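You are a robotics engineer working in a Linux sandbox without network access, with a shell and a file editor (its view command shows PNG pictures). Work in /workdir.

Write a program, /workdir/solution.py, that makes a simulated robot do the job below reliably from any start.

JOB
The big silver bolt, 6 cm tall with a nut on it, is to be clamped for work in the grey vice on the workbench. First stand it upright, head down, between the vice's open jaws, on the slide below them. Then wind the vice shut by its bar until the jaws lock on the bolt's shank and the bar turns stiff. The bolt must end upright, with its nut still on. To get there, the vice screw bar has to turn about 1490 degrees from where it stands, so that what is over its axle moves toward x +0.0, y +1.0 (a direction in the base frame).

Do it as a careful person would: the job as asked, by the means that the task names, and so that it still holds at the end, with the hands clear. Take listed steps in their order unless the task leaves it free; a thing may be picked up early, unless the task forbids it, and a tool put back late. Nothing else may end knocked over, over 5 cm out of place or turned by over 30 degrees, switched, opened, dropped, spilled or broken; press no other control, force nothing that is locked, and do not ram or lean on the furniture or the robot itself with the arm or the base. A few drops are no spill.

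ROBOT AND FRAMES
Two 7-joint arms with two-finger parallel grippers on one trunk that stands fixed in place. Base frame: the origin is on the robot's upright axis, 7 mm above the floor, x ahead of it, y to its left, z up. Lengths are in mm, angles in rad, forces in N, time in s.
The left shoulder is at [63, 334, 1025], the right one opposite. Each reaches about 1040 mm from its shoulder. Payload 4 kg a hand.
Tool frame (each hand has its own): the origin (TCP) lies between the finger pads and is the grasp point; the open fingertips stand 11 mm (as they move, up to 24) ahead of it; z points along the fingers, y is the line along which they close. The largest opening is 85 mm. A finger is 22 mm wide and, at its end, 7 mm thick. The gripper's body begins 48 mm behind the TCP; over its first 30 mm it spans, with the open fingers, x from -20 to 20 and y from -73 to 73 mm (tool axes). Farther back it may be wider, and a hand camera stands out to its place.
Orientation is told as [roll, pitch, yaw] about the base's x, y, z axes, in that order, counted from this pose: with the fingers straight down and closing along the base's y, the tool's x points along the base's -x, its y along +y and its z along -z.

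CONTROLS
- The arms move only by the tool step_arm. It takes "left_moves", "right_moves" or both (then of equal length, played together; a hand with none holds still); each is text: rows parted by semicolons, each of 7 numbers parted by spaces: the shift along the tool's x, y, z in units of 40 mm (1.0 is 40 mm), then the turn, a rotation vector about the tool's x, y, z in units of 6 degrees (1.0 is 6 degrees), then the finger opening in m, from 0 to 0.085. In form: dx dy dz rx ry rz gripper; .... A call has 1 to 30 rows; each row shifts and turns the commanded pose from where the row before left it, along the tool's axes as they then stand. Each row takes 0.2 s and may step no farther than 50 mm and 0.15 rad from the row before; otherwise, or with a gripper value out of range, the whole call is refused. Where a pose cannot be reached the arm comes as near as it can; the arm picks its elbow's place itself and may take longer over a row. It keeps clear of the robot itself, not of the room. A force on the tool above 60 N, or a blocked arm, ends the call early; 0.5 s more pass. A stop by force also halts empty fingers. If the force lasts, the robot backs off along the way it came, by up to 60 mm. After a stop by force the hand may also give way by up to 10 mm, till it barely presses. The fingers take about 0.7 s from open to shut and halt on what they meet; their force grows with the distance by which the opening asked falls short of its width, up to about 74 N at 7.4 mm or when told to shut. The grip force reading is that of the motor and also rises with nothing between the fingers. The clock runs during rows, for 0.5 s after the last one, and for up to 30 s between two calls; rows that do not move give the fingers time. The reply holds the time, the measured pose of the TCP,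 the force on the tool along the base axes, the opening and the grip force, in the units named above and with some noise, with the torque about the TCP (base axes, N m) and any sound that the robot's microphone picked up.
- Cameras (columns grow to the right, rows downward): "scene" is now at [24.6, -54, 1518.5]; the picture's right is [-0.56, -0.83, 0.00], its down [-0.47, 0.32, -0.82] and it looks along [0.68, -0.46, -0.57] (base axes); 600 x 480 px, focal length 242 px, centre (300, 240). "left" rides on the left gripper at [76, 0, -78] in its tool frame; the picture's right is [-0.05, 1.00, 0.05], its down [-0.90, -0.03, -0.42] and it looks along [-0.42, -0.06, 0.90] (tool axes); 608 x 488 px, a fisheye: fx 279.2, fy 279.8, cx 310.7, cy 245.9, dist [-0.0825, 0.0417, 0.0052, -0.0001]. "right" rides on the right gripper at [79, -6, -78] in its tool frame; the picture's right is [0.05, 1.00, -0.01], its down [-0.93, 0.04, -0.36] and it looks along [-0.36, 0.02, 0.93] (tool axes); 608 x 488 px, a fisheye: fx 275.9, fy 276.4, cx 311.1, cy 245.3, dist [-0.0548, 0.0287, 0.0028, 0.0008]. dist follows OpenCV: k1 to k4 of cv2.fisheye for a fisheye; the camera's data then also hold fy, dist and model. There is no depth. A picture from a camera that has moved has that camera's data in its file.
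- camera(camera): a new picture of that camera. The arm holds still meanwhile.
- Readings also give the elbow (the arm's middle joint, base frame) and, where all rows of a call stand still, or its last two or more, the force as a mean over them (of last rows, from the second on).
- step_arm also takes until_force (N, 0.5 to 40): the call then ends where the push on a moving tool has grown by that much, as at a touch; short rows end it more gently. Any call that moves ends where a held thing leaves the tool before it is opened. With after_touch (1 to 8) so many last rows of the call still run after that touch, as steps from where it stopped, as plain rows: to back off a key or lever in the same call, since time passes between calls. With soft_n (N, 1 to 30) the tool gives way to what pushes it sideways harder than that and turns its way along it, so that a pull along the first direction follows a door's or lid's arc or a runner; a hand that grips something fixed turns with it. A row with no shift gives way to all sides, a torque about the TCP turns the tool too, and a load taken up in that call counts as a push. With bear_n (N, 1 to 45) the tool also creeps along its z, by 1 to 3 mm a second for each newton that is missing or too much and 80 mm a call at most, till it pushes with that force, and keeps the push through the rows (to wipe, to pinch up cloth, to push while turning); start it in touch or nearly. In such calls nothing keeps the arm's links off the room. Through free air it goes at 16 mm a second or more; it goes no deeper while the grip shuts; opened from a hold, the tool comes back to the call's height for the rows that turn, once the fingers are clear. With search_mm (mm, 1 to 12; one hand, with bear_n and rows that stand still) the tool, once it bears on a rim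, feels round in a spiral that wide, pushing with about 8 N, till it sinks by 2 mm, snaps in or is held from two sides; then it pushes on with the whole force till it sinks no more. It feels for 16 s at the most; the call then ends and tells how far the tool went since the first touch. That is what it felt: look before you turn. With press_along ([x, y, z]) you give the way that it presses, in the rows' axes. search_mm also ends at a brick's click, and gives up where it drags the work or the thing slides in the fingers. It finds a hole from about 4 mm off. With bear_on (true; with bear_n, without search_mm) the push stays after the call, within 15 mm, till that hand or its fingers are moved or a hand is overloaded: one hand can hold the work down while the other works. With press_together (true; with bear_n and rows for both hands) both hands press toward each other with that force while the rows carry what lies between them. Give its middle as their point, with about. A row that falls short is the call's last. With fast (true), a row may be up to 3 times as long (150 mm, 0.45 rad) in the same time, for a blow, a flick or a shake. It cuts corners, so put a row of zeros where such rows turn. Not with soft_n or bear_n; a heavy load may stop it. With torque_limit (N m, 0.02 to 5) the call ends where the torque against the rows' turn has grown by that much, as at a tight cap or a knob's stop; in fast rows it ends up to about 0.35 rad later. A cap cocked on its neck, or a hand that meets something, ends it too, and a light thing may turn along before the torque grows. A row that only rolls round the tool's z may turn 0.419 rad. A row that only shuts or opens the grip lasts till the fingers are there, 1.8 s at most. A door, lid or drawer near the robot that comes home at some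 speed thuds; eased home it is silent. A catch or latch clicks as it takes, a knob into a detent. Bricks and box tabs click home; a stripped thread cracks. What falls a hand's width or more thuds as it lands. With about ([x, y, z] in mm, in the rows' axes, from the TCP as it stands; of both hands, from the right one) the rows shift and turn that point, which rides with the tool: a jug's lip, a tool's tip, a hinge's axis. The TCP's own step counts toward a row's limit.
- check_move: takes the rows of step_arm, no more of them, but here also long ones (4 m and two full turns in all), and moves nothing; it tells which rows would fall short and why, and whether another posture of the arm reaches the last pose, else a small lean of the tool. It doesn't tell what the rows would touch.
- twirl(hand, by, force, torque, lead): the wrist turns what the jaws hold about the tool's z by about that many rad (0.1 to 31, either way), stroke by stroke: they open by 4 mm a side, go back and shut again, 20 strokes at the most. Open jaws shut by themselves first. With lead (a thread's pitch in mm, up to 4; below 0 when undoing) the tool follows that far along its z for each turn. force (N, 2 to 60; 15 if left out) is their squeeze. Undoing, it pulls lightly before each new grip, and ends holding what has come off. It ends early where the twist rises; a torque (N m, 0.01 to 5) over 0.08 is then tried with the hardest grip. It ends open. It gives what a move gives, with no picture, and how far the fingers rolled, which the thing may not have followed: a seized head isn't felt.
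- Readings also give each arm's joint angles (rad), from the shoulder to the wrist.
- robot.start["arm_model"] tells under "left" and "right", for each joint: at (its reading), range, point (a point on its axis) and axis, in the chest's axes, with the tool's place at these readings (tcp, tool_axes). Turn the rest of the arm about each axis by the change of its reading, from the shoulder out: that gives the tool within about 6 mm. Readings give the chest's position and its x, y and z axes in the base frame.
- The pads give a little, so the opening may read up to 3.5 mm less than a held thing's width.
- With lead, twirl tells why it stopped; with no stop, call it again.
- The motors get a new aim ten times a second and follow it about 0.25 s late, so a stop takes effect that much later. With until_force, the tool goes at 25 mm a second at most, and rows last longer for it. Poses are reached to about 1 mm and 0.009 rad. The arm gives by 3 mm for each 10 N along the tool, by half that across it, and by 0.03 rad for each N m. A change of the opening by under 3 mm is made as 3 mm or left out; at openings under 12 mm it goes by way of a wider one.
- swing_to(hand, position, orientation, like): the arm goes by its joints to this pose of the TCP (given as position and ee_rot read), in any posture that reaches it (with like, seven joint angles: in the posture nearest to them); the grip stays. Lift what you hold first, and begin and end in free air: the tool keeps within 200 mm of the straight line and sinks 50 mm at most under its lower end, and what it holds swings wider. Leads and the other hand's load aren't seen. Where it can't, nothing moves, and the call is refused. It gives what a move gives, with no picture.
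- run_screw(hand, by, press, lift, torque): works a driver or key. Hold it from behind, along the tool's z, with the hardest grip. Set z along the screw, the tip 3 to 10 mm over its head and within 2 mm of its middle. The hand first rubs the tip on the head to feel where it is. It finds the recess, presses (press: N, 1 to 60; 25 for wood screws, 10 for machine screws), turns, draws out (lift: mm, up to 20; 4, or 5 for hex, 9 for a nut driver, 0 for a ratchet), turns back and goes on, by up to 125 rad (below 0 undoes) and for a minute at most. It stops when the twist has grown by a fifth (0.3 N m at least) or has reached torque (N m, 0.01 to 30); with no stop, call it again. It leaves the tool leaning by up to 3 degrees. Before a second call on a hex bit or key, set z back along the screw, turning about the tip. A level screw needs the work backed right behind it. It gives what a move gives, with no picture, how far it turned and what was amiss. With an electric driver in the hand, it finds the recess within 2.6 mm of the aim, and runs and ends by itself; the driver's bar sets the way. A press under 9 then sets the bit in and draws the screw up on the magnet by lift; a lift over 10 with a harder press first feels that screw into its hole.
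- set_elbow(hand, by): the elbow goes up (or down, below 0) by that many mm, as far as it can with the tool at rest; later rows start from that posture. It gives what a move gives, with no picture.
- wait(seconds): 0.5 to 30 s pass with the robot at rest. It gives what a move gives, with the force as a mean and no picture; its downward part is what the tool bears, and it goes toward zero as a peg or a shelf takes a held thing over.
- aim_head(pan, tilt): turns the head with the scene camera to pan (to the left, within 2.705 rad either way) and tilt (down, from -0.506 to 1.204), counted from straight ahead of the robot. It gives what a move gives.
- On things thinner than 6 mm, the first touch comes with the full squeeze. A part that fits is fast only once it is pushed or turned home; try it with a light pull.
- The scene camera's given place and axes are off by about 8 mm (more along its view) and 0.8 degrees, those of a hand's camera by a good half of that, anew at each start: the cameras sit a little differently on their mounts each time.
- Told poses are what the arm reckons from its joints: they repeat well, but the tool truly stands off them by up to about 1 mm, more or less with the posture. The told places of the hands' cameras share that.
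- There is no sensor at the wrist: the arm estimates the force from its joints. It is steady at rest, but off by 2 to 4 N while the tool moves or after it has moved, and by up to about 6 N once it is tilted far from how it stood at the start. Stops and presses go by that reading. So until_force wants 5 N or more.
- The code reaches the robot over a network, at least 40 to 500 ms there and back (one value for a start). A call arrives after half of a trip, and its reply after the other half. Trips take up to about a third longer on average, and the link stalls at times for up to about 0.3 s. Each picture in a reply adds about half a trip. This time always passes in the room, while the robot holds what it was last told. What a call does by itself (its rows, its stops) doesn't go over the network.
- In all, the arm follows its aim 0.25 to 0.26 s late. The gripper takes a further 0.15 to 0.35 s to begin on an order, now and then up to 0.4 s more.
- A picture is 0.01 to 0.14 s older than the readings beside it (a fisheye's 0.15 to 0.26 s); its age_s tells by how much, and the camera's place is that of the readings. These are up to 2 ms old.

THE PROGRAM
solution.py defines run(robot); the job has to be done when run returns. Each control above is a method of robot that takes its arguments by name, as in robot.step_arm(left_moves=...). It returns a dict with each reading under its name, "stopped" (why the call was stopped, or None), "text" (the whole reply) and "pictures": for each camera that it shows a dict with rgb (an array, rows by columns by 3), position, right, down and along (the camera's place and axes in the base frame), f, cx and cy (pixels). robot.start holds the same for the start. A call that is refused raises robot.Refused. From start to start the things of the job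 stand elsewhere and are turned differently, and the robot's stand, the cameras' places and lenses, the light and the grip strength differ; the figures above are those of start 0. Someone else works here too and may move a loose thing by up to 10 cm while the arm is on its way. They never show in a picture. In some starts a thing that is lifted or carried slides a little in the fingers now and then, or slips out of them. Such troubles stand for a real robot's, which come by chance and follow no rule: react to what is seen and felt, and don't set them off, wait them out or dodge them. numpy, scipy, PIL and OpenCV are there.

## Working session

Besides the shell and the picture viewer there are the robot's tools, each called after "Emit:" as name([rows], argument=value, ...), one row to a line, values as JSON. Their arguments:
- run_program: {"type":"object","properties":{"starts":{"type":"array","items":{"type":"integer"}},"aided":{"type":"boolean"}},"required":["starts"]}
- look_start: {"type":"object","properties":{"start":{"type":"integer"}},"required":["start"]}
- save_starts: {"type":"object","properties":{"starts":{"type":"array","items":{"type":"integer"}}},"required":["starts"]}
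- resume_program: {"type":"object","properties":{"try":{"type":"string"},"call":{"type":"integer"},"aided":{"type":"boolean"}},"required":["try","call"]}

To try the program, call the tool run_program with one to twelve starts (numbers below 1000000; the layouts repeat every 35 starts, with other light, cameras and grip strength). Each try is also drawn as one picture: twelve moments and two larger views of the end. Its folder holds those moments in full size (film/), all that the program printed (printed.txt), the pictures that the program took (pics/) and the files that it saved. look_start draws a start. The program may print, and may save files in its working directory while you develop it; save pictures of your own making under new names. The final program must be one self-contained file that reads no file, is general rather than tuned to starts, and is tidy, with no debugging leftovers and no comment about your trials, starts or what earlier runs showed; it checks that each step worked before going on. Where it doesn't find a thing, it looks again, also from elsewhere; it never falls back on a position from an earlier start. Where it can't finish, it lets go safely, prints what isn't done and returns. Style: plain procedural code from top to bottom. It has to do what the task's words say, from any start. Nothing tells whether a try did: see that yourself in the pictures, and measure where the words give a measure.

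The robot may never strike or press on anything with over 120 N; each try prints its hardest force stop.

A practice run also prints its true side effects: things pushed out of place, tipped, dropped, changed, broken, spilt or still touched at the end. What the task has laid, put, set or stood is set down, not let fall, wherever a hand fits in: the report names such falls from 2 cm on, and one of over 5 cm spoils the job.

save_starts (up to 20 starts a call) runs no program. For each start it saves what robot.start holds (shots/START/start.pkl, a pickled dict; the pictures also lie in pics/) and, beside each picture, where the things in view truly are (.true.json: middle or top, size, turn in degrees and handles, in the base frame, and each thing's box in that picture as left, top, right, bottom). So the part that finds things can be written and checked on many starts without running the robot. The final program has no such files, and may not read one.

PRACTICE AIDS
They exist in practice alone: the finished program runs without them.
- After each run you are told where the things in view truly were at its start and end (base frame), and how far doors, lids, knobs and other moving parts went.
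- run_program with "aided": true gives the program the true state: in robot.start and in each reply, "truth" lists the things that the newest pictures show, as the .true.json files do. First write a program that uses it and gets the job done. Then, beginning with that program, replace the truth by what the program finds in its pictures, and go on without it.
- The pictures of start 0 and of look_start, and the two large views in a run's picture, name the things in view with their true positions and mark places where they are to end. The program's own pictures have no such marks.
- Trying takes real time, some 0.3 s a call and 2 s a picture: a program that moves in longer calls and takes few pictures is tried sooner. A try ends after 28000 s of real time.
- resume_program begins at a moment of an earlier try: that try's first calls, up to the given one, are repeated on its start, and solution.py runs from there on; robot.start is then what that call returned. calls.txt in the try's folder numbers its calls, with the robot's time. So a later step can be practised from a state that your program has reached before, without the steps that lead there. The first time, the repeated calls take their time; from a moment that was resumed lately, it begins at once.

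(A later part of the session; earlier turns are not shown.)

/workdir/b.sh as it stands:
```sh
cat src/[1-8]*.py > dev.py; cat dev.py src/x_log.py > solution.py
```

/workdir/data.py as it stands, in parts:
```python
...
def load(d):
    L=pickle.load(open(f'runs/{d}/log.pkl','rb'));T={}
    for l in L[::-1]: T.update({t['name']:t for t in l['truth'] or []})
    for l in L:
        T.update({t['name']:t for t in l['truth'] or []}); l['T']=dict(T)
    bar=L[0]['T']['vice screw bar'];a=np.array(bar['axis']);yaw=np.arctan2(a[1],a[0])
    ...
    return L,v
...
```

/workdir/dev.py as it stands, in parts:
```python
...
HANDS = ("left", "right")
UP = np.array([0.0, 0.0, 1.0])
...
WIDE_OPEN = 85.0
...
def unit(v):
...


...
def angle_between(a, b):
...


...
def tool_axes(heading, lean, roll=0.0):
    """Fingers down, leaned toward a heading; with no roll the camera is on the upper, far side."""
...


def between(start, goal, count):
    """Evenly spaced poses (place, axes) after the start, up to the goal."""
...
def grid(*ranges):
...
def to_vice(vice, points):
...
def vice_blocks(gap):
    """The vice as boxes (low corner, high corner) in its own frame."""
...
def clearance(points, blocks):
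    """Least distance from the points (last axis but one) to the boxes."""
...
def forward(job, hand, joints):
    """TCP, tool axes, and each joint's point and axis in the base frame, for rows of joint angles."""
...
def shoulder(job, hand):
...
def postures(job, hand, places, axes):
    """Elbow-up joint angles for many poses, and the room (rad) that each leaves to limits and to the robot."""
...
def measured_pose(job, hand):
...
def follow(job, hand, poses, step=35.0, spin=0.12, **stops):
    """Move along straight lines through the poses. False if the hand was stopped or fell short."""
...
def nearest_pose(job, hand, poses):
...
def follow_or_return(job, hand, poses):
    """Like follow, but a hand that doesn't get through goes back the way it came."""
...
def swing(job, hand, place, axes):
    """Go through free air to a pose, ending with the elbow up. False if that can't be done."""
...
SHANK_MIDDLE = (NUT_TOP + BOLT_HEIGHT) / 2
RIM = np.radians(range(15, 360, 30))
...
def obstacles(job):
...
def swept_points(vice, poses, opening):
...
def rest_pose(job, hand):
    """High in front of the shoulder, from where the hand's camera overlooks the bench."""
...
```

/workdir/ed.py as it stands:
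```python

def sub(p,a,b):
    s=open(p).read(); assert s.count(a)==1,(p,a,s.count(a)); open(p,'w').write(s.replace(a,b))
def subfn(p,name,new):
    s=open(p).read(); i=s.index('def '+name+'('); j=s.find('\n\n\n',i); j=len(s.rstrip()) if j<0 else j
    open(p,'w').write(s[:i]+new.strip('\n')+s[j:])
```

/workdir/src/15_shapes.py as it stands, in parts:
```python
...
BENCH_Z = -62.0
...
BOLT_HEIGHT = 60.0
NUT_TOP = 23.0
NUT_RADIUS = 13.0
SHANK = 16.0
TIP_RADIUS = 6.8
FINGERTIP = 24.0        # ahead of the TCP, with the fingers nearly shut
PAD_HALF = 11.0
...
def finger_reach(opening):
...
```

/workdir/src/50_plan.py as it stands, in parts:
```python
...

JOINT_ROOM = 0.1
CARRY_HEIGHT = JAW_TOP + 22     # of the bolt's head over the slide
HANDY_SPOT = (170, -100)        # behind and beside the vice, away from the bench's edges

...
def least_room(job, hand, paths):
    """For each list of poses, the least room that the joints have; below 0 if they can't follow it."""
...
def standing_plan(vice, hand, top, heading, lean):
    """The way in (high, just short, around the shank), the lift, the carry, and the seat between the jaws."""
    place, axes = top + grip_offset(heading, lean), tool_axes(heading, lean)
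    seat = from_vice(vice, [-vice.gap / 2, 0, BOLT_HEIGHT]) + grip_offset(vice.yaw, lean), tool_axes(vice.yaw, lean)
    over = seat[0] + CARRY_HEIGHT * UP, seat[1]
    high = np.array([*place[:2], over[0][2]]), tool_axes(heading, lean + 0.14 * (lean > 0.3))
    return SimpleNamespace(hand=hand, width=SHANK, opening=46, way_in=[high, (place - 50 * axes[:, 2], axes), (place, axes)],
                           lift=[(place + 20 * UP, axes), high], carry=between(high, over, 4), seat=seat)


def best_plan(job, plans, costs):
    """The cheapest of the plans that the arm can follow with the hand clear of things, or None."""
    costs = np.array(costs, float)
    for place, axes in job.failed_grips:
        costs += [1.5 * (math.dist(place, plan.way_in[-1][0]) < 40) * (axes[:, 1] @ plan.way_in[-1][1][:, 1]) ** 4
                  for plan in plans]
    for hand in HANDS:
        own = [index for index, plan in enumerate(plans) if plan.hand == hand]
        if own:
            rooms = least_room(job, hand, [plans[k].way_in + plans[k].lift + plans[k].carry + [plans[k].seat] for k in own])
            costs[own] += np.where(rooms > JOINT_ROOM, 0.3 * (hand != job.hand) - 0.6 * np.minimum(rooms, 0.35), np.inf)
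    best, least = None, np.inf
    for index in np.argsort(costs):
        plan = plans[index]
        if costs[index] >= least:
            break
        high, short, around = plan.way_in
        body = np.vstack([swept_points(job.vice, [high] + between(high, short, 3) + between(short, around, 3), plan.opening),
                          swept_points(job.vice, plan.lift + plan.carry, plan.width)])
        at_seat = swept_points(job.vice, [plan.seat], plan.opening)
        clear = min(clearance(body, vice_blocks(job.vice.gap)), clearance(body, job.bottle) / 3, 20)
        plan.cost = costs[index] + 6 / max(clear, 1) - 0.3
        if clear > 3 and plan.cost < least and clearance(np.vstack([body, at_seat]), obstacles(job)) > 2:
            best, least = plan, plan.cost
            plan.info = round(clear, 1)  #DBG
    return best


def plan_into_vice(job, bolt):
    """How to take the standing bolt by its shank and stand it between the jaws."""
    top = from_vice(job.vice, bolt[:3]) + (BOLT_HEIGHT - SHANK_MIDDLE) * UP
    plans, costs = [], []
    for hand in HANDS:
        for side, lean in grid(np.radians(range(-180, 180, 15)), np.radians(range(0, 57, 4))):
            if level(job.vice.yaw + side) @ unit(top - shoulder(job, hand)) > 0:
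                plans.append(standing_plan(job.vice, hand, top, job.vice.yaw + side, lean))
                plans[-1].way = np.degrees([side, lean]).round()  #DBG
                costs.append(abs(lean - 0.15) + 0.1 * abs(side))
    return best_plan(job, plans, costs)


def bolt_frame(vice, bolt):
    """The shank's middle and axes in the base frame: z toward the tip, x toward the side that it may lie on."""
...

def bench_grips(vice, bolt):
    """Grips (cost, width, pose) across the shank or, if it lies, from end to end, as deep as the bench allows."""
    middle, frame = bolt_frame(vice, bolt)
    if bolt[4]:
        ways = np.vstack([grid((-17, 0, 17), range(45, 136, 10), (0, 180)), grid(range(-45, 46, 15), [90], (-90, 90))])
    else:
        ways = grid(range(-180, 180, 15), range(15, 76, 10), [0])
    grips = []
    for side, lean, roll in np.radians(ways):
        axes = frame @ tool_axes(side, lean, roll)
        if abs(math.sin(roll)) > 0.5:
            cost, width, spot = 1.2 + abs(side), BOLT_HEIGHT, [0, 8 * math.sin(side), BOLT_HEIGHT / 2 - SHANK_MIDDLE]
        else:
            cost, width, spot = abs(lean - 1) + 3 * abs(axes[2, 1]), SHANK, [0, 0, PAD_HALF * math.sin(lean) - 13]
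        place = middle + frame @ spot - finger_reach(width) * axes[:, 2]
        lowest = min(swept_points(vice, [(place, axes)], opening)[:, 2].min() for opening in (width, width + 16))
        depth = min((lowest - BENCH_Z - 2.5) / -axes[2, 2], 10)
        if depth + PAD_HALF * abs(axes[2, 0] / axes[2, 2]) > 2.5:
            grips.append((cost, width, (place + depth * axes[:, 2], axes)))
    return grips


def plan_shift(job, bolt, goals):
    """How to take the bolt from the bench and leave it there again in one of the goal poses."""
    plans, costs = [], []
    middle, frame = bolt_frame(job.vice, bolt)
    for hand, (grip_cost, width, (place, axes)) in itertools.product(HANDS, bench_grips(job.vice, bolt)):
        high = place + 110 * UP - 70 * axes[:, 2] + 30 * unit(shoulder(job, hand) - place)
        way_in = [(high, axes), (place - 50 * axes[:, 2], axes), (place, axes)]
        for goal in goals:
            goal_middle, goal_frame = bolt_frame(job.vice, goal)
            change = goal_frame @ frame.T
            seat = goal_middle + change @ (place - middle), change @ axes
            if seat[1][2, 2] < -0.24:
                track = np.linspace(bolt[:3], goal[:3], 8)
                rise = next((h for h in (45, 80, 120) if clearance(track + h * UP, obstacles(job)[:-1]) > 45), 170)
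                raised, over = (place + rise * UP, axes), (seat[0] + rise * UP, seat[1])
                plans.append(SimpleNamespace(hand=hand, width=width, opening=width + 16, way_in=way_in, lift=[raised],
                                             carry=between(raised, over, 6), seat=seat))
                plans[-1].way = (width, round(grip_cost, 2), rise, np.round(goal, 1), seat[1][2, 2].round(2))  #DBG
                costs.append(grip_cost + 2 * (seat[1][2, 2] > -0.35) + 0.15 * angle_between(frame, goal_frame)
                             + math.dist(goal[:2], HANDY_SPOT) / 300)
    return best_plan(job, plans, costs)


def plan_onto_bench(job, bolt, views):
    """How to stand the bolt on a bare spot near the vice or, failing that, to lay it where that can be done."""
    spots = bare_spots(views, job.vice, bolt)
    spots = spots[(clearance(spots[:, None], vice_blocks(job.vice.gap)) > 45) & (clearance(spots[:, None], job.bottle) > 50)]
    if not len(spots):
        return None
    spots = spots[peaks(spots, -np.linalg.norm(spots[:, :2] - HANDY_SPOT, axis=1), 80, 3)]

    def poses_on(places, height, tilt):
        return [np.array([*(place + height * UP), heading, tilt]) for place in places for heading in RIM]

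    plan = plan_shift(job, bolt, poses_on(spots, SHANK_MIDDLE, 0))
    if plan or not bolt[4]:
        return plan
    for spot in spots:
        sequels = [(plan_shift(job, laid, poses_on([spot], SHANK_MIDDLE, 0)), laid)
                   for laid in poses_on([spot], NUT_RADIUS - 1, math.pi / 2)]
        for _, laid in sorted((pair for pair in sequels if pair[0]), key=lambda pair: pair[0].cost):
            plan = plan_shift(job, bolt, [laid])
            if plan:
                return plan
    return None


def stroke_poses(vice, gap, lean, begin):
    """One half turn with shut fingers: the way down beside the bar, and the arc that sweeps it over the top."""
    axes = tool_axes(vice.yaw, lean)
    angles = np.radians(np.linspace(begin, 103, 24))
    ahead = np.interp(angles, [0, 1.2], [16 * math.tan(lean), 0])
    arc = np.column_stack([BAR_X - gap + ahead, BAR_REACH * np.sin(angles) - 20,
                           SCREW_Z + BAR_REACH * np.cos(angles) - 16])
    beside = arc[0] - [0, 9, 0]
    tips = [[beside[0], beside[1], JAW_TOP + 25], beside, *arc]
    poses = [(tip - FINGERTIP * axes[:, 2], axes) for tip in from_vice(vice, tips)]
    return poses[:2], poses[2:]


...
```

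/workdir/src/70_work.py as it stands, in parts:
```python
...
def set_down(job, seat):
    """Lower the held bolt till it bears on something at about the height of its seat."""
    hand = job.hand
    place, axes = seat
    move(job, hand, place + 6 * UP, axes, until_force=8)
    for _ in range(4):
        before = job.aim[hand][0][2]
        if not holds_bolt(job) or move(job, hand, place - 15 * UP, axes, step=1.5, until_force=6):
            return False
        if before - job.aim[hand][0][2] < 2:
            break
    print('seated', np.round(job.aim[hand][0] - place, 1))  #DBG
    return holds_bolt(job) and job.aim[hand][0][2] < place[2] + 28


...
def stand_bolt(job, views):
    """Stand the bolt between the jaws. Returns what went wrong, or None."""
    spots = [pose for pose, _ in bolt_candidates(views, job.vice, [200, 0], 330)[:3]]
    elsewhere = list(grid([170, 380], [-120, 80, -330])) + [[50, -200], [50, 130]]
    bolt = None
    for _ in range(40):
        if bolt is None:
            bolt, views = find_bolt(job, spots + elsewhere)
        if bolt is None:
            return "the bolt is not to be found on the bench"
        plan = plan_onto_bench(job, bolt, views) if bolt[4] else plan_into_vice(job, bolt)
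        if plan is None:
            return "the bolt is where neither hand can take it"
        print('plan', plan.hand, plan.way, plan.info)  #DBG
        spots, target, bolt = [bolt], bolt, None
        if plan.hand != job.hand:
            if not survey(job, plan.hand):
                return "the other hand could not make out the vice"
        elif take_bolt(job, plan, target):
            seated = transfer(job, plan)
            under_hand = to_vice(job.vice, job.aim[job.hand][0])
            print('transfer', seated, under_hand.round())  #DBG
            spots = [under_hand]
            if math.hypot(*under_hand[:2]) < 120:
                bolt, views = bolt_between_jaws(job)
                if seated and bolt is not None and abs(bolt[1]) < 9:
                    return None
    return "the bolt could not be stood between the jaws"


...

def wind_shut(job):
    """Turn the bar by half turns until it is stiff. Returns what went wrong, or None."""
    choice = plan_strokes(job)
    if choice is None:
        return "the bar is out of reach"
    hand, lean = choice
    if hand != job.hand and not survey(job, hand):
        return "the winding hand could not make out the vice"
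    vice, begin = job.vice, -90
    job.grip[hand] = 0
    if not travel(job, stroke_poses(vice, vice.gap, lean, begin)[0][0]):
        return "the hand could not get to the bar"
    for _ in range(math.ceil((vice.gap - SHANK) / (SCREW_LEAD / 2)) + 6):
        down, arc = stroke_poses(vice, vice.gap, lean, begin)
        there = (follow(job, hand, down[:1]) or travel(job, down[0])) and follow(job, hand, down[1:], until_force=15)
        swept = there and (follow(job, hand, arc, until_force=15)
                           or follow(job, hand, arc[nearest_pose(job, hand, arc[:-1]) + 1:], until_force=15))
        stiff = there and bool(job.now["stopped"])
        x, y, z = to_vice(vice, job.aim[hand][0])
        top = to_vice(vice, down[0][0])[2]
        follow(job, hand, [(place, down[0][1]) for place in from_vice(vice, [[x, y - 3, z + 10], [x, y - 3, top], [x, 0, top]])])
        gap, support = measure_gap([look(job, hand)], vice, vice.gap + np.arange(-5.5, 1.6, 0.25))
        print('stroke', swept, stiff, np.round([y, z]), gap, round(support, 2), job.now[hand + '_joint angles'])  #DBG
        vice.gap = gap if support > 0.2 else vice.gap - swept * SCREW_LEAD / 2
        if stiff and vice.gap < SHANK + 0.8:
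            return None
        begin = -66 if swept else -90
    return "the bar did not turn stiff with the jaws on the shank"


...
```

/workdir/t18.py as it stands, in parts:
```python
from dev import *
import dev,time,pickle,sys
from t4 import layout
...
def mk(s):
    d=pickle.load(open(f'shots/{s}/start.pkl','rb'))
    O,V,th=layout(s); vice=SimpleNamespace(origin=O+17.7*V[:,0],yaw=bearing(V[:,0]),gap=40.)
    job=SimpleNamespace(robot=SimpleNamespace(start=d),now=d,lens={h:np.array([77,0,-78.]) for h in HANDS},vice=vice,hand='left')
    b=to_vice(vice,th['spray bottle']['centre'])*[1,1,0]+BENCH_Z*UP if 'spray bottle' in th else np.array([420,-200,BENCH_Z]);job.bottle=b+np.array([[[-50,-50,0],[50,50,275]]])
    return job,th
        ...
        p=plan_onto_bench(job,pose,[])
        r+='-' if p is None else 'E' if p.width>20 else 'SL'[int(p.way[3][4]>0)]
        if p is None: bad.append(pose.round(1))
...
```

```bash
cd /workdir && grep -B3 '! take_bolt' runs/01[0-7]*/out.txt | grep '! take_bolt\|true bolt' | cut -c6-170 | sed 's/out.txt//; s/ bar .*//' | uniq | tail -32; ls; ls tries 2>/dev/null | tail -3
```

```text
016_start0/-    take_bolt 1160.1 true bolt [ 152.6 -152.1  -42.5] 77
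016_start0/:   ! take_bolt 1163.0 row 2 (right hand): force on [-3. -5. 12.] [ 143. -170.  -20.] [0.7, 0.4, 0.9] 31.5 
016_start0/-    take_bolt 1357.8 true bolt [ 152.6 -152.1  -42.5] 78
016_start0/:   ! take_bolt 1360.5  [-0.5 -2.2  8.1] [ 144. -165.  -21.] [-1.9, -3.9, 8.9] 32.7 [-0.597, 0.981, -0.028, 0.874, -0.443, 1.304, -1.443]
016_start0/:   ! take_bolt 1363.7  [ 1.2  1.  -6.6] [ 102. -178.  144.] [0.2, -1.8, -0.9] 32.4 [-0.642, 0.855, -0.014, 0.604, -0.442, 1.707, -1.566]
016_start3/-    take_bolt 195.7 true bolt [ 203.3 -149.4  -51. ] 97
016_start3/:   ! take_bolt 198.9 row 2 (left hand): force on [ 1.3 -0.4 12.4] [ 216. -156.  -23.] [-0.3, -0.3, 2.4] 32.0 
016_start3/-    take_bolt 259.5 true bolt [ 203.3 -149.4  -51. ] 97
016_start3/:   ! take_bolt 262.6 row 2 (left hand): force on [ 1.1  0.6 12.1] [ 216. -155.  -23.] [2.6, 0.2, 0.7] 32.0 
016_start3/-    take_bolt 323.0 true bolt [ 203.3 -149.4  -51. ] 97
016_start3/:   ! take_bolt 326.1 row 2 (left hand): force on [ 0.4  0.2 11.3] [ 215. -155.  -24.] [1.2, -0.4, 0.3] 32.4 
016_start3/-    take_bolt 385.8 true bolt [ 203.3 -149.4  -51. ] 97
016_start3/:   ! take_bolt 389.0 row 2 (left hand): force on [1.1 0.4 4.2] [ 217. -155.  -31.] [1.9, 0.8, 1.4] 32.4 
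017_start3/-    find_bolt 251.1 true bolt [ 184.3 -158.5  -47.1] 82
017_start3/:   ! take_bolt 270.8 row 2 (right hand): force on [ 1.5 -0.7  8.9] [ 178. -168.  -25.] [-1.4, -1.1, 0.7] 32.0 
017_start3/-    find_bolt 301.8 true bolt [ 185.7 -157.1  -47.1] 82
017_start3/:   ! take_bolt 321.6 row 2 (right hand): force on [ 2.6 -1.2  9.1] [ 179. -169.  -24.] [-0.4, 1.2, 1.0] 32.0 
017_start3/-    find_bolt 352.6 true bolt [ 188.5 -155.6  -47.1] 82
017_start3/:   ! take_bolt 372.6 row 2 (right hand): force on [2.3 1.  8. ] [ 183. -164.  -25.] [0.6, -0.8, 1.0] 31.6 
017_start3/-    find_bolt 404.0 true bolt [ 192.  -153.4  -47.1] 82
017_start3/:   ! take_bolt 424.2  [ 3.5 -1.   8.9] [ 186. -165.  -24.] [0.1, -1.7, 10.9] 32.4 [0.264, 0.819, -0.152, 1.22, -0.386, 1.035, 1.55]
017_start3/:   ! take_bolt 427.4  [-0.4  1.2 -7.8] [ 139. -180.  138.] [0.1, 0.8, 0.3] 32.0 [0.216, 0.618, -0.134, 1.052, -0.367, 1.414, 1.447]
b.sh
cal4.pkl
crops.py
data.py
dev.py
ed.py
feat.pkl
geo.py
l.txt
lib0.py
m2.pkl
mont.py
mounts.pkl
o.sh
p.sh
pics
runs
s.txt
shots
show.py
solution.py
src
start0
summ.py
t1.py
t10.py
t11.py
t12.py
t13.py
t14.py
t15.py
t16.py
t17.py
t18.py
t19.py
t2.py
t20.py
t21.py
t22.py
t23.py
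t3.py
t4.py
t5.py
t6.py
t7.py
t8.py
t9.py
v
```

```bash
cd /workdir && cp dev.py dev_old.py && python - <<'E'
from ed import *
subfn('src/60_look.py','travel','''
def free_room(job, poses):
    body = swept_points(job.vice, poses, WIDE_OPEN)
    return min(clearance(body, obstacles(job)), clearance(body, job.bottle) / 2)


def drawn_back(job, pose):
    """The pose, then the same ever farther up and toward the shoulder, as far as the arm can do that."""
    place, axes = pose
    homeward = unit((shoulder(job, job.hand) - place) * [1, 1, 0])
    places = place + np.array([[30, 50], [0, 130], [130, 80], [200, 170]]) @ [homeward, UP]
    poses = [pose]
    for farther, room in zip(places, postures(job, job.hand, places, axes)[1]):
        poses.append((farther, axes) if room > 0 else poses[-1])
    return poses


def travel(job, goal):
    """Take the empty working hand through free air: in a straight line, else by its joints, drawn back if need be."""
    hand, start, awkward = job.hand, job.aim[job.hand], []
    drift = job.now[hand + "_joint angles"] - postures(job, hand, *start)[0]
    at_ends = free_room(job, [start, goal])
    for first, last in zip(drawn_back(job, start), drawn_back(job, goal)):
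        ends = postures(job, hand, [first[0], last[0]], [first[1], last[1]])[0]
        places, axes = forward(job, hand, np.linspace(ends[0] + drift, ends[1], 12))[:2]
        line = np.linspace(first[0], last[0], 12)
        straight = [first, *zip(line[1:-1], axes[1:-1]), last, goal]
        joints, room = postures(job, hand, line, axes)
        clear = room.min() > 0 and free_room(job, straight) > min(20, at_ends - 3)
        smooth = joints[:, 1].min() > 0.03 and np.abs(drift).max() < 1.1 and np.abs(np.diff(joints, axis=0)).max() < 0.8
        if clear and smooth and room.min() > 0.03:
            if follow_or_return(job, hand, straight):
                return True
        elif clear:
            awkward.append(straight)
        if free_room(job, zip(places, axes)) > min(40, at_ends + 10):
            print('swing', (first[0] - start[0]).round(), round(room.min(), 2), round(joints[:, 1].min(), 2), np.abs(drift).max().round(2))  #DBG
            if follow(job, hand, [first]) and swing(job, hand, *last) and follow(job, hand, [goal]):
                return True
    print('awkward' if awkward else 'no way')  #DBG
    return bool(awkward) and follow_or_return(job, hand, awkward[-1])
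''')
E
sh b.sh; cat > t24.py <<'E'
import pickle,sys,glob,importlib,io,contextlib,collections,os
M=importlib.import_module(sys.argv[1]); globals().update(vars(M))
np.set_printoptions(suppress=True,precision=2,legacy='1.25')
if not os.path.exists('states.pkl'):
    S={}
    for f in sorted(glob.glob('runs/01[3-7]*/log.pkl')):
        S[f]=[dict(now=e['now'],vice=e['vice'],bottle=e['bottle'],cam=e['cam'],tag=e['tag']) for e in pickle.load(open(f,'rb')) if e['vice'] and e['tag'] in('find_bolt','bolt_between_jaws','wind_shut')]
    pickle.dump(S,open('states.pkl','wb'))
S=pickle.load(open('states.pkl','rb'))
M.follow=M.follow_or_return=M.swing=lambda *a,**k:True
C=collections.Counter(); rng=np.random.default_rng(0)
for f,L in S.items():
    s=int(f.split('start')[1].split('/')[0]); d=pickle.load(open(f'shots/{s%35}/start.pkl','rb'))
    idx=list(rng.permutation(len(L))[:8])+[len(L)-1]
    for i in idx:
        e=L[i];h=e['cam']
        job=SimpleNamespace(robot=SimpleNamespace(start=d),vice=SimpleNamespace(**e['vice']),bottle=e['bottle'],hand=h,aim={})
        o=[x for x in L if x['cam']==h]; job.now=o[rng.integers(len(o))]['now']; g=measured_pose(job,h)
        job.now=e['now']; job.aim[h]=measured_pose(job,h)
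        for name,goal in(('rest',rest_pose(job,h)),('view',g)):
            b=io.StringIO()
            with contextlib.redirect_stdout(b): M.travel(job,goal)
            r=(b.getvalue().split() or ['straight'])[0]; C[name,r]+=1
            if r in('no','awkward'): print(f[5:-8],i,e['tag'],name,r,np.array(e['now'][h+'_joint angles']))
print(C)
E
python t24.py dev_old | tail -12; python t24.py dev | tail -12
```

```text
Traceback (most recent call last):
  File "/workdir/t24.py", line 16, in <module>
    e=L[i];h=e['cam']
      ~^^^
IndexError: list index out of range
Traceback (most recent call last):
  File "/workdir/t24.py", line 16, in <module>
    e=L[i];h=e['cam']
      ~^^^
IndexError: list index out of range
```

```bash
cd /workdir && sed -i 's/^for f,L in S.items():/for f,L in [x for x in S.items() if x[1]]:/' t24.py; python t24.py dev_old | tail -12 & python t24.py dev | tail -12 > l.txt; wait; echo; cat l.txt
```

```text
017_start37 14 find_bolt rest no [ 1.05  1.1   0.92  0.44 -0.1   1.65 -1.38]
017_start37 14 find_bolt view no [ 1.05  1.1   0.92  0.44 -0.1   1.65 -1.38]
017_start37 14 find_bolt rest no [ 1.05  1.1   0.92  0.44 -0.1   1.65 -1.38]
017_start37 14 find_bolt view no [ 1.05  1.1   0.92  0.44 -0.1   1.65 -1.38]
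Counter({('rest', 'swing'): 331, ('view', 'straight'): 307, ('view', 'swing'): 24, ('rest', 'no'): 2, ('view', 'no'): 2})

Counter({('rest', 'swing'): 333, ('view', 'straight'): 318, ('view', 'swing'): 15})
```

```bash
cd /workdir && cat crops.py | head -30; python - <<'E'
import pickle
for r in ('017_start3','016_start3','016_start0'):
    L=pickle.load(open(f'runs/{r}/log.pkl','rb'))
    print(r,[(i,int(e['now']['clock'])) for i,e in enumerate(L) if e['tag']=='find_bolt' and (L[i-1]['tag']!='find_bolt' or e['now']['clock']-L[i-1]['now']['clock']>14)])
E
```

```text
import sys,pickle,cv2,numpy as np
from geo import project
# crops.py cols halfmm size RUN:tags...
cols=int(sys.argv[1]);half=float(sys.argv[2]);S=int(sys.argv[3]);ims=[]
for a in sys.argv[4:]:
    d,tags=a.split(':'); L=pickle.load(open(f'runs/{d}/log.pkl','rb'));b=None
    for i,l in enumerate(L):
        for t in l['truth']:
            if t['name']=='axle bolt': b=np.array(t['centre'])
        if (l['tag'] in tags.split(',') or str(i) in tags.split(',')) and b is not None:
            p=l['pic'];u=project(p,b);r=half*p['f']/np.linalg.norm(b-p['position']);k=S/2/r
            im=cv2.warpAffine(p['rgb'][...,::-1].copy(),np.array([[k,0,S/2-k*u[0]],[0,k,S/2-k*u[1]]]),(S,S),flags=cv2.INTER_CUBIC)
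            cv2.putText(im,f"{d[9:]} {i} {l['tag']}",(3,12),0,.4,(0,0,255),1);ims.append(im)
while len(ims)%cols: ims.append(ims[0]*0)
cv2.imwrite('v/a.png',np.vstack([np.hstack(ims[i:i+cols]) for i in range(0,len(ims),cols)]))
017_start3 [(9, 81), (15, 147), (25, 233), (29, 284), (33, 335), (37, 386), (41, 437), (45, 497), (49, 555), (53, 622), (57, 676), (61, 749), (70, 834), (80, 920), (84, 975), (88, 1055), (92, 1120), (100, 1227), (106, 1285), (110, 1359), (114, 1405), (123, 1480), (127, 1556), (131, 1614), (135, 1672), (145, 1775), (154, 1862), (164, 1965), (173, 2051), (183, 2153), (192, 2239), (202, 2340), (211, 2425), (221, 2527), (230, 2610), (240, 2710), (249, 2795), (259, 2896), (268, 2982), (278, 3083)]
016_start3 [(8, 77), (14, 144), (19, 207), (24, 271), (29, 335), (34, 397), (40, 463), (46, 541), (51, 591), (57, 656), (63, 729)]
016_start0 [(9, 89), (15, 153), (21, 225), (27, 284), (37, 382), (43, 431), (49, 483), (55, 534), (61, 609), (67, 664), (77, 762), (83, 819), (89, 872), (94, 919), (99, 966), (105, 1018), (111, 1074), (116, 1121), (121, 1171), (127, 1222), (132, 1271), (137, 1319), (142, 1369), (147, 1416)]
```

```bash
cd /workdir && python crops.py 4 70 220 017_start3:25,26,27,28,135,136,137,138 016_start3:14,15,16,17 016_start0:116,117,118,119
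```

```text
(no output)
```

View /workdir/v/a.png

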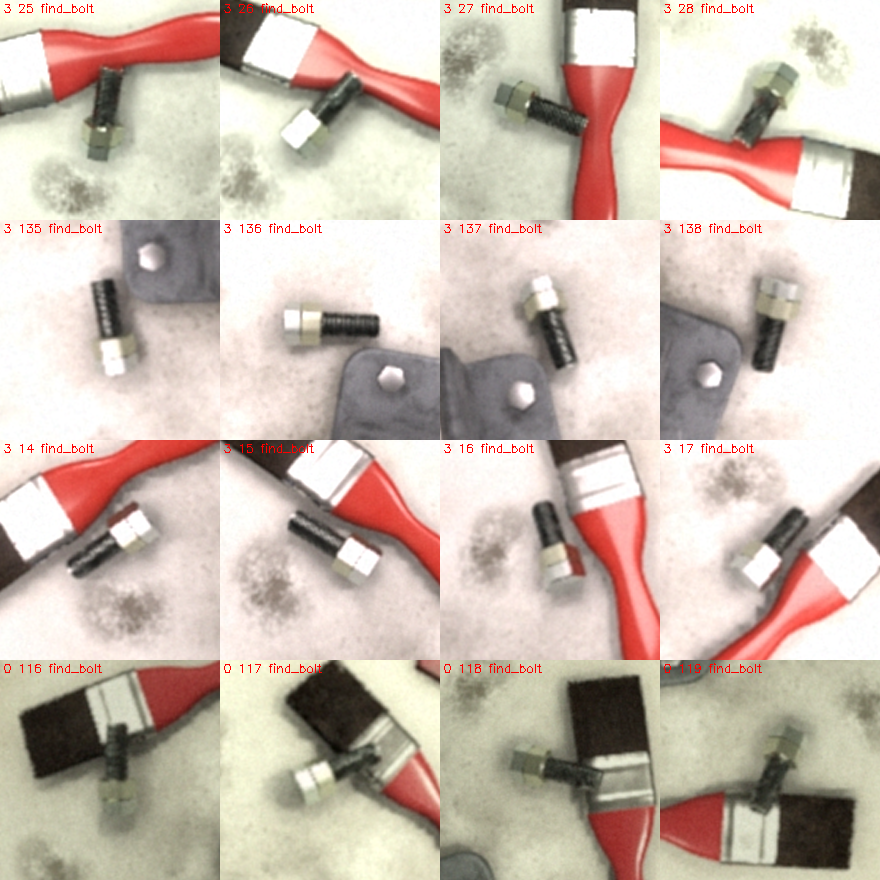

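```bash
cd /workdir && sed -i "s/vice=vice,hand='left')/vice=vice,hand='left',failed_grips=[],switch_cost=0.3)/" t18.py && (python t18.py S 0 1 2 3 4 5 6 7 8 9 10 11 12 13 14 15 16 17 > l.txt & python t18.py S 18 19 20 21 22 23 24 25 26 27 28 29 30 31 32 33 34 > s.txt; wait; cat l.txt s.txt | grep -v VVVVVVVV | cut -c1-220)
```

```text
7 [ 212. -130.  -32.] SVVVVVVV 22 [] 
9 [215. -93. -32.] VVSVVVVS 41 [] 
```

```bash
cd /workdir && python - <<'E'
from ed import *
P='src/50_plan.py'
sub('src/15_shapes.py','NUT_TOP = 23.0\n','NUT_TOP = 23.0\nNUT_WIDTH = 25.0\n')
sub(P,'''    for place, axes in job.failed_grips:
        costs += [1.5 * (math.dist(place, plan.way_in[-1][0]) < 40) * (axes[:, 1] @ plan.way_in[-1][1][:, 1]) ** 4
                  for plan in plans]
''','''    for grip in job.failed_grips:
        costs += [3 * grip_likeness(grip, plan.way_in[-1]) for plan in plans]
''')
sub(P,'0.3 * (hand != job.hand) - 0.6','job.switch_cost * (hand != job.hand) - 0.6')
sub(P,'def best_plan(','''def grip_likeness(one, other):
    """From 0 to 1: how nearly two poses put the fingertips in the same places."""
    apart = math.dist(*(place + FINGERTIP * axes[:, 2] for place, axes in (one, other)))
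    return max(0, 1 - apart / 25) * (one[1][:, 1] @ other[1][:, 1]) ** 4


def best_plan(''')
subfn(P,'bench_grips','''
def bench_grips(vice, bolt):
    """Grips (cost, width, pose) as deep as the bench allows: by the shank or, if it lies, by the nut or both ends."""
    middle, frame = bolt_frame(vice, bolt)
    across = grid((-17, 0, 17), range(45, 136, 10), (0, 180)) if bolt[4] else grid(range(0, 360, 15), range(15, 76, 10), [0])
    ways = [(0.0, SHANK, [0, 0, NUT_TOP + 5.5 + PAD_HALF * math.sin(way[1])], way) for way in np.radians(across)]
    if bolt[4]:
        ways += [(0.2, NUT_WIDTH, [0, 0, NUT_TOP - 7], way) for way in np.radians(across)]
        ways += [(0.8, BOLT_HEIGHT, [0, 8 * math.sin(way[0]), BOLT_HEIGHT / 2], way)
                 for way in np.radians(grid(range(-45, 46, 15), [90], (-90, 90)))]
    grips = []
    for cost, width, spot, way in ways:
        axes = frame @ tool_axes(*way)
        place = middle + frame @ (spot - SHANK_MIDDLE * UP) - finger_reach(width) * axes[:, 2]
        lowest = min(swept_points(vice, [(place, axes)], opening)[:, 2].min() for opening in (width, width + 16))
        depth = min((lowest - BENCH_Z - 2.5) / -axes[2, 2], 10)
        if depth + PAD_HALF * abs(axes[2, 0] / axes[2, 2]) > 2.5:
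            grips.append((cost + 5 * abs(axes[2, 1]), width, (place + depth * axes[:, 2], axes)))
    return grips
''')
sub(P,'in one of the goal poses."""','in one of the goals, each a pose and its cost."""')
sub(P,'for goal in goals:','for goal, goal_cost in goals:')
sub(P,'''                costs.append(grip_cost + 2 * (seat[1][2, 2] > -0.35) + 0.15 * angle_between(frame, goal_frame)
                             + math.dist(goal[:2], HANDY_SPOT) / 300)
''','''                leaning = 0.8 * math.acos(-0.999 * axes[2, 2]) ** 2 + 0.5 * math.acos(-0.999 * seat[1][2, 2]) ** 2
                costs.append(grip_cost + goal_cost + leaning + (seat[1][2, 2] > -0.35) + 0.15 * angle_between(frame, goal_frame))
''')
s=open(P).read(); i=s.index('    def poses_on('); j=s.index('def stroke_poses')
s=s[:i].rstrip('\n')+'''
    goals, plan = [], None
    for spot in spots:
        detour = math.dist(spot[:2], HANDY_SPOT) / 300
        upright = [(np.array([*(spot + SHANK_MIDDLE * UP), heading, 0]), detour) for heading in RIM]
        goals += upright
        for heading in RIM if bolt[4] else []:
            sequel = plan_shift(job, np.array([*(spot + 11 * UP), heading, math.pi / 2]), upright)
            if sequel:
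                goals.append((np.array([*(spot + 16 * UP), heading, bolt[4]]), 1.2 + detour + 0.6 * sequel.cost))
        plan = plan_shift(job, bolt, goals)
        if plan and plan.cost < 3:
            break
    return plan


'''+s[j:]
s=s.replace('''    if not len(spots):
        return None
    spots = spots[peaks''','''    if not len(spots):
        return None
    spots = spots[peaks''').replace('near the vice or, failing that, to lay it where that can be done','near the vice, or else to lay it so that this can be done next')
open(P,'w').write(s)
W='src/70_work.py'
sub(W,'place - 15 * UP, axes, step=1.5','place - 20 * UP, axes, step=1.5')
sub(W,'''        plan = plan_onto_bench(job, bolt, views) if bolt[4] else plan_into_vice(job, bolt)
''','''        plan = (None if bolt[4] else plan_into_vice(job, bolt)) or plan_onto_bench(job, bolt, views)
''')
sub(W,'''        if plan.hand != job.hand:
            if not survey''','''        job.switch_cost = SWITCH_COST if plan.hand == job.hand else 10 * job.switch_cost
        if plan.hand != job.hand:
            if not survey''')
sub(W,'''            spots = [under_hand]
''','''            spots, job.failed_grips = [under_hand], []
''')
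sub(W,"failed_grips=[],\n","failed_grips=[],\n                          switch_cost=SWITCH_COST,\n")
sub(P,"JOINT_ROOM = 0.1\n","JOINT_ROOM = 0.1\nSWITCH_COST = 0.3               # of going over to the other hand\n")
sub(W,'def wind_shut(','''def sweep(job, arc):
    """Push the bar along the arc, anew after each stop for as long as it yields. False if it doesn't get through."""
    hand, first = job.hand, 0
    for _ in range(6):
        before = job.aim[hand][0]
        if follow(job, hand, arc[first:], until_force=15):
            return True
        if first and math.dist(before, job.aim[hand][0]) < 3:
            break
        first = nearest_pose(job, hand, arc[:-1]) + 1
    return False


def wind_shut(''')
sub(W,'''        swept = there and (follow(job, hand, arc, until_force=15)
                           or follow(job, hand, arc[nearest_pose(job, hand, arc[:-1]) + 1:], until_force=15))
''','''        swept = there and sweep(job, arc)
''')
sub('src/x_lay.py','[pose])','[(pose, 0)])')
sub('t18.py',"'E' if p.width>20 else","'E' if p.width>40 else 'nN'[int(p.way[3][4]>0)] if p.width>20 else")
E
sh b.sh; (python t18.py L 0 1 2 3 4 5 6 7 > l.txt & python t18.py L 8 9 10 11 12 13 14 15 > s.txt; wait; cat l.txt s.txt | cut -c1-220)
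```

```text
Still running in the background as job /tmp/bash_jobs.1000/6746665b30ad (pid 5414).
```

```bash
cd /workdir && cat l.txt s.txt | cut -c1-220; kill -- -$(cat /tmp/bash_jobs.1000/6746665b30ad/pid); cat > t25.py <<'E'
from t18 import *
import cProfile,pstats
job,th=mk(3)
pr=cProfile.Profile();pr.enable()
p=plan_onto_bench(job,np.array([220,-120,-51,1.,1.63]),[]); print(p.way,p.cost)
pr.disable();pstats.Stats(pr).sort_stats('cumtime').print_stats(12)
E
OMP_NUM_THREADS=1 python t25.py | cut -c1-150 | grep -v '^$'
```

```text
0 [169. -99. -32.] NSLnSSSN 271 [] 
1 [198. -16. -32.] SLnSSLSL 198 [] 
8 [198. -32. -32.] SSSLLSnL 293 [] 
(16.0, 0.0, 45, array([ 170. , -100. ,  -20.5,    0.3,    0. ]), -0.57) 0.87496880814077
         4595494 function calls (4595489 primitive calls) in 23.923 seconds
   Ordered by: cumulative time
   List reduced from 219 to 12 due to restriction <12>
   ncalls  tottime  percall  cumtime  percall filename:lineno(function)
        1    0.061    0.061   23.923   23.923 /workdir/dev.py:767(plan_onto_bench)
       13    0.317    0.024   23.861    1.835 /workdir/dev.py:744(plan_shift)
       13    0.034    0.003   19.456    1.497 /workdir/dev.py:679(best_plan)
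       26    0.005    0.000   18.017    0.693 /workdir/dev.py:617(least_room)
       26    3.477    0.134   17.911    0.689 /workdir/dev.py:196(postures)
     3392    5.036    0.001    5.626    0.002 /workdir/dev.py:178(forward)
    15547    0.744    0.000    1.374    0.000 /workdir/dev.py:163(clearance)
    35566    0.084    0.000    1.301    0.000 /workdir/dev.py:719(bolt_frame)
   116851    0.534    0.000    1.247    0.000 /workdir/dev.py:24(turn)
    15430    0.433    0.000    1.107    0.000 /workdir/dev.py:41(between)
```

```bash
cd /workdir && python - <<'E'
from ed import *
P='src/50_plan.py'
subfn(P,'best_plan','''
def crowding(job, plan):
    """A cost for how near the hand comes to things; infinite if it would touch one."""
    high, short, around = plan.way_in
    way_in = [high, *between(high, short, 3), *between(short, around, 3)]
    body = np.vstack([swept_points(job.vice, way_in, plan.opening),
                      swept_points(job.vice, plan.lift + plan.carry, plan.width)])
    at_seat = swept_points(job.vice, [plan.seat], plan.opening)
    clear = min(clearance(body, vice_blocks(job.vice.gap)), clearance(body, job.bottle) / 3, 20)
    return 6 / clear - 0.3 if clear > 3 and clearance(np.vstack([body, at_seat]), obstacles(job)) > 2 else math.inf


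def best_plan(job, plans):
    """The cheapest of the plans that the arm can follow with the hand clear of things, or None."""
    for plan in plans:
        plan.cost += job.switch_cost * (plan.hand != job.hand)
        plan.cost += 3 * sum(grip_likeness(grip, plan.way_in[-1]) for grip in job.failed_grips)
    best, least = None, math.inf
    for hand in sorted(HANDS, key=lambda hand: hand != job.hand):
        waiting = sorted((plan for plan in plans if plan.hand == hand), key=lambda plan: plan.cost)
        while waiting and waiting[0].cost < least:
            batch, waiting = waiting[:40], waiting[40:]
            rooms = least_room(job, hand, [[*plan.way_in, *plan.lift, *plan.carry, plan.seat] for plan in batch])
            for plan, room in zip(batch, rooms):
                plan.cost += 0.6 * max(0.35 - room, 0) if room > JOINT_ROOM else math.inf
                if plan.cost < least:
                    plan.cost += crowding(job, plan)
                if plan.cost < least:
                    best, least = plan, plan.cost
    return best
''')
sub(P,'''    return SimpleNamespace(hand=hand, width=SHANK, opening=46, way_in=[high, (place - 50 * axes[:, 2], axes), (place, axes)],
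''','''    return SimpleNamespace(hand=hand, width=SHANK, opening=46, cost=abs(lean - 0.15) + 0.1 * abs(heading - vice.yaw),
                           way_in=[high, (place - 50 * axes[:, 2], axes), (place, axes)],
''')
sub(P,'''    plans, costs = [], []
    for hand in HANDS:''','''    plans = []
    for hand in HANDS:''')
sub(P,'''                costs.append(abs(lean - 0.15) + 0.1 * abs(side))
    return best_plan(job, plans, costs)''','''    return best_plan(job, plans)''')
subfn(P,'plan_shift','''
def plan_shift(job, bolt, goals):
    """How to take the bolt from the bench and leave it there again in one of the goals, each a pose and its cost."""
    middle, frame = bolt_frame(job.vice, bolt)
    grips, reachable, plans = bench_grips(job.vice, bolt), [], []
    for hand in HANDS if grips else ():
        ways_in = [[(place + 110 * UP - 70 * axes[:, 2] + 30 * unit(shoulder(job, hand) - middle), axes),
                    (place - 50 * axes[:, 2], axes), (place, axes)] for _, _, (place, axes) in grips]
        reachable += [(hand, way_in, *grip) for way_in, grip, room in zip(ways_in, grips, least_room(job, hand, ways_in))
                      if room > JOINT_ROOM]
    for goal, goal_cost in goals:
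        goal_middle, goal_frame = bolt_frame(job.vice, goal)
        change, track = goal_frame @ frame.T, np.linspace(bolt[:3], goal[:3], 8)
        rise = next((h for h in (45, 80, 120) if clearance(track + h * UP, obstacles(job)[:-1]) > 45), 170)
        for hand, way_in, grip_cost, width, (place, axes) in reachable:
            seat = goal_middle + change @ (place - middle), change @ axes
            leans = np.arccos(-0.999 * np.array([axes[2, 2], seat[1][2, 2]]))
            if leans[1] < 1.33:
                cost = grip_cost + goal_cost + leans ** 2 @ [0.8, 0.5] + (leans[1] > 1.21) + 0.15 * angle_between(axes, seat[1])
                raised, over = (place + rise * UP, axes), (seat[0] + rise * UP, seat[1])
                plans.append(SimpleNamespace(hand=hand, width=width, opening=width + 16, cost=cost, way_in=way_in,
                                             lift=[raised], carry=between(raised, over, 6), seat=seat))
                plans[-1].way = (width, round(grip_cost, 2), rise, np.round(goal, 1), np.degrees(leans).round())  #DBG
    return best_plan(job, plans)
''')
sub(P,'''[0, 0, NUT_TOP - 7], way) for way in np.radians(across)]''','''[0, 0, NUT_TOP - 7], way) for way in np.radians(grid([0], range(70, 111, 10), (0, 180)))]''')
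s=open(P).read(); i=s.index('    goals, plan = [], None'); j=s.index('def stroke_poses')
s=s[:i]+'''    upright = [[(np.array([*(spot + SHANK_MIDDLE * UP), heading, 0]), math.dist(spot[:2], HANDY_SPOT) / 300)
                for heading in RIM] for spot in spots]
    goals = sum(upright, [])
    plan = plan_shift(job, bolt, goals)
    for spot, on_spot, good_enough in zip(spots, upright, (1.9, 3.2, 3.2)):
        if not bolt[4] or plan and plan.cost < good_enough:
            break
        for heading in RIM:
            sequel = plan_shift(job, np.array([*(spot + 11 * UP), heading, math.pi / 2]), on_spot)
            if sequel:
                goals.append((np.array([*(spot + 16 * UP), heading, bolt[4]]), 1 + 0.7 * sequel.cost))
        plan = plan_shift(job, bolt, goals)
    return plan


'''+s[j:]
open(P,'w').write(s)
sub('src/70_work.py','plan.info','round(plan.cost, 2)')
E
sh b.sh;  python t25.py | cut -c1-150 | grep -v '^$' | head -12; (timeout 400 python t18.py L 0 1 2 3 4 5 6 7 > l.txt & timeout 400 python t18.py L 8 9 10 11 12 13 14 15 > s.txt; wait; cat l.txt s.txt | cut -c1-220)
```

```text
(16.0, 0.0, 45, array([ 170. , -100. ,  -20.5,    0.3,    0. ]), array([38., 55.])) 1.08496880814077
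         169440 function calls (169433 primitive calls) in 0.295 seconds
   Ordered by: cumulative time
   List reduced from 221 to 12 due to restriction <12>
   ncalls  tottime  percall  cumtime  percall filename:lineno(function)
        1    0.004    0.004    0.295    0.295 /workdir/dev.py:773(plan_onto_bench)
        1    0.024    0.024    0.291    0.291 /workdir/dev.py:748(plan_shift)
        3    0.000    0.000    0.127    0.042 /workdir/dev.py:617(least_room)
        3    0.024    0.008    0.127    0.042 /workdir/dev.py:196(postures)
     1082    0.031    0.000    0.073    0.000 /workdir/dev.py:41(between)
        1    0.001    0.001    0.065    0.065 /workdir/dev.py:691(best_plan)
      246    0.046    0.000    0.057    0.000 /workdir/dev.py:178(forward)
0 [169. -99. -32.] LSLESSSN 38 [] 
1 [198. -16. -32.] SLLSSLSL 30 [] 
2 [232. -71. -32.] LLSSSLSL 20 [] 
3 [ 275. -122.  -32.] LSLSLSSS 22 [] 
4 [  36. -197.  -32.] SSSLLSLS 23 [] 
5 [ 190. -115.  -32.] SE-EESEE 46 [array([246.2, -98.4, -51. ,   0.3,   1.6])] [ 420. -200.   76.]
6 [  46. -172.  -32.] LSSSENLL 80 [] 
7 [ 212. -130.  -32.] ---SS--- 52 [array([ 271.6, -173.4,  -51. ,    4.9,    1.6]), array([197.6, -86.5, -51. ,   5.5,   1.6]), array([ 225.6, -157.1,  -51. ,    5. ,    1.6]), array([ 280.8, -130.7,  -51. ,    5. ,    1
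8 [198. -32. -32.] SSSLLSSL 52 [] 
9 [215. -93. -32.] SS-EESEE 54 [array([ 293.9, -136.1,  -51. ,    0.2,    1.6])] [ 420. -200.   76.]
10 [ 279. -140.  -32.] LESSLEEL 69 [] 
11 [195. -56. -33.] SLLLLSLL 87 [] 
12 [  91. -128.  -32.] ESSSSSLS 28 [] 
13 [ 189. -121.  -32.] NLLSSLLS 49 [] 
14 [217. -70. -32.] ESSLSSLS 18 [] 
```

```bash
cd /workdir && sed 's/from dev import/from dev_old import/; s/import dev,/import dev_old as dev,/' t18.py > t18o.py && (timeout 500 python t18o.py L 5 7 9 | cut -c1-60 & timeout 550 python t18.py L 15 16 17 18 19 20 21 22 23 24 | cut -c1-100; wait); cat > t25.py <<'E'
from t18 import *
for s in range(35):
    job,th=mk(s); print(s,[to_vice(job.vice,shoulder(job,h)).round() for h in HANDS],job.bottle[0].mean(0).round()) if s in (5,7,9,10,3) else 0
E
python t25.py
```

```text
15 [ 264. -155.  -32.] SES--E-L 82 [array([ 284.1, -250.7,  -51. ,    5.3,    1.6]), array([ 328.2, 
16 [  88. -120.  -32.] SLSSLSSL 25 [] 
17 [  41. -147.  -32.] -S-SSS-S 26 [array([  77.1, -146.8,  -51. ,    5.2,    1.6]), array([  54.3, 
18 [183. -81. -32.] SSNELLSL 32 [] 
19 [191. -72. -32.] SESLLSSL 21 [] 
20 [138. -45. -32.] SLLLLNLN 118 [] 
21 [  80. -134.  -32.] SLLSSSSL 15 [] 
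22 [ 165. -131.  -32.] LELLSSSL 32 [] 
23 [  48. -119.  -32.] LNLSSSSN 38 [] 
24 [217. -90. -32.] SS-SEESS 44 [array([295.3, -42.8, -51. ,   4.7,   1.6])] [ 420. -200.   76.]
5 [ 190. -115.  -32.] SE-E-SEE 191 [array([246.2, -98.4, -51
7 [ 212. -130.  -32.] ---SS--- 224 [array([ 271.6, -173.4,  
3 [array([ 32., 447., 105.]), array([-432.,  -37.,  105.])] [ 420. -200.   76.]
5 [array([-682., -286.,  107.]), array([-232., -783.,  107.])] [ 420. -200.   76.]
7 [array([-220.,  686.,  103.]), array([-656.,  176.,  103.])] [ 420. -200.   76.]
9 [array([-696., -358.,  101.]), array([-177., -783.,  101.])] [ 420. -200.   76.]
10 [array([-474.,  731.,  110.]), array([-514.,   62.,  110.])] [ 420. -200.   76.]
```

```bash
cd /workdir && python - <<'E'
from ed import *
P='src/50_plan.py'
s=open(P).read(); i=s.index('    across = grid((-17'); j=s.index('    grips = []\n')
s=s[:i]+'''    if bolt[4]:
        across = grid((-17, 0, 17), range(25, 106, 10), (0, 180))
        ways = [(0.2, NUT_WIDTH, [0, 0, NUT_TOP - 7 - 8 * math.cos(way[1])], way)
                for way in np.radians(grid([0], range(70, 161, 10), (0, 180)))]
        ways += [(0.8, BOLT_HEIGHT, [0, 8 * math.sin(way[0]), BOLT_HEIGHT / 2], way)
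                 for way in np.radians(grid(range(-60, 61, 15), [90], (-90, 90)))]
    else:
        across, ways = grid(range(0, 360, 15), range(15, 76, 10), [0]), []
    ways += [(0.0, SHANK, [0, 0, NUT_TOP + 5.5 + PAD_HALF * math.sin(way[1])], way) for way in np.radians(across)]
'''+s[j:]
open(P,'w').write(s)
E
sh b.sh; (timeout 550 python t18.py L 5 7 9 15 17 24 25 26 > l.txt & timeout 550 python t18.py L 27 28 29 30 31 32 33 34 > s.txt; wait; cat l.txt s.txt | sed 's/array//g; s/  */ /g' | cut -c1-220)
```

```text
5 [ 190. -115. -32.] SE-EESEE 56 [([246.2, -98.4, -51. , 0.3, 1.6])] [ 420. -200. 76.]
7 [ 212. -130. -32.] ---SS--- 69 [([ 271.6, -173.4, -51. , 4.9, 1.6]), ([197.6, -86.5, -51. , 5.5, 1.6]), ([ 225.6, -157.1, -51. , 5. , 1.6]), ([ 280.8, -130.7, -51. , 5. , 1.6]), ([ 285.5, -133.8, -51. , 1.4, 1.6]), ([ 
9 [215. -93. -32.] SS-EESEE 67 [([ 293.9, -136.1, -51. , 0.2, 1.6])] [ 420. -200. 76.]
15 [ 264. -155. -32.] SES--SSL 85 [([ 284.1, -250.7, -51. , 5.3, 1.6]), ([ 328.2, -178.3, -51. , 0.1, 1.6])] [ 420. -200. 76.]
17 [ 41. -147. -32.] -S-SSS-S 37 [([ 77.1, -146.8, -51. , 5.2, 1.6]), ([ 54.3, -119.4, -51. , 1. , 1.6]), ([ 73.9, -167.3, -51. , 0.1, 1.6])] [ 420. -200. 76.]
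24 [217. -90. -32.] SS-SEESS 50 [([295.3, -42.8, -51. , 4.7, 1.6])] [ 420. -200. 76.]
25 [209. -21. -32.] SSSLSLNL 38 [] 
27 [ 215. -101. -32.] SNSSSSSN 15 [] 
28 [189. -96. -32.] NSSELSSL 56 [] 
29 [142. -91. -32.] LSLSSS-S 69 [([150.2, -18.2, -51. , 1.7, 1.6])] [ 420. -200. 76.]
30 [137. -93. -32.] SLSLLLNS 84 [] 
31 [190. -54. -33.] S----ESS 68 [([ 162.9, -110.8, -51. , 0.2, 1.6]), ([204.9, -23.7, -51. , 6.2, 1.6]), ([209.4, 23.1, -51. , 2.7, 1.6]), ([181.7, -17.5, -51. , 1.9, 1.6])] [ 420. -200. 76.]
32 [225. -17. -32.] LLLLSLSS 85 [] 
33 [ 77. -130. -32.] LLLSSLSS 38 [] 
34 [ 114. -124. -32.] SSSLLSSS 20 [] 
```

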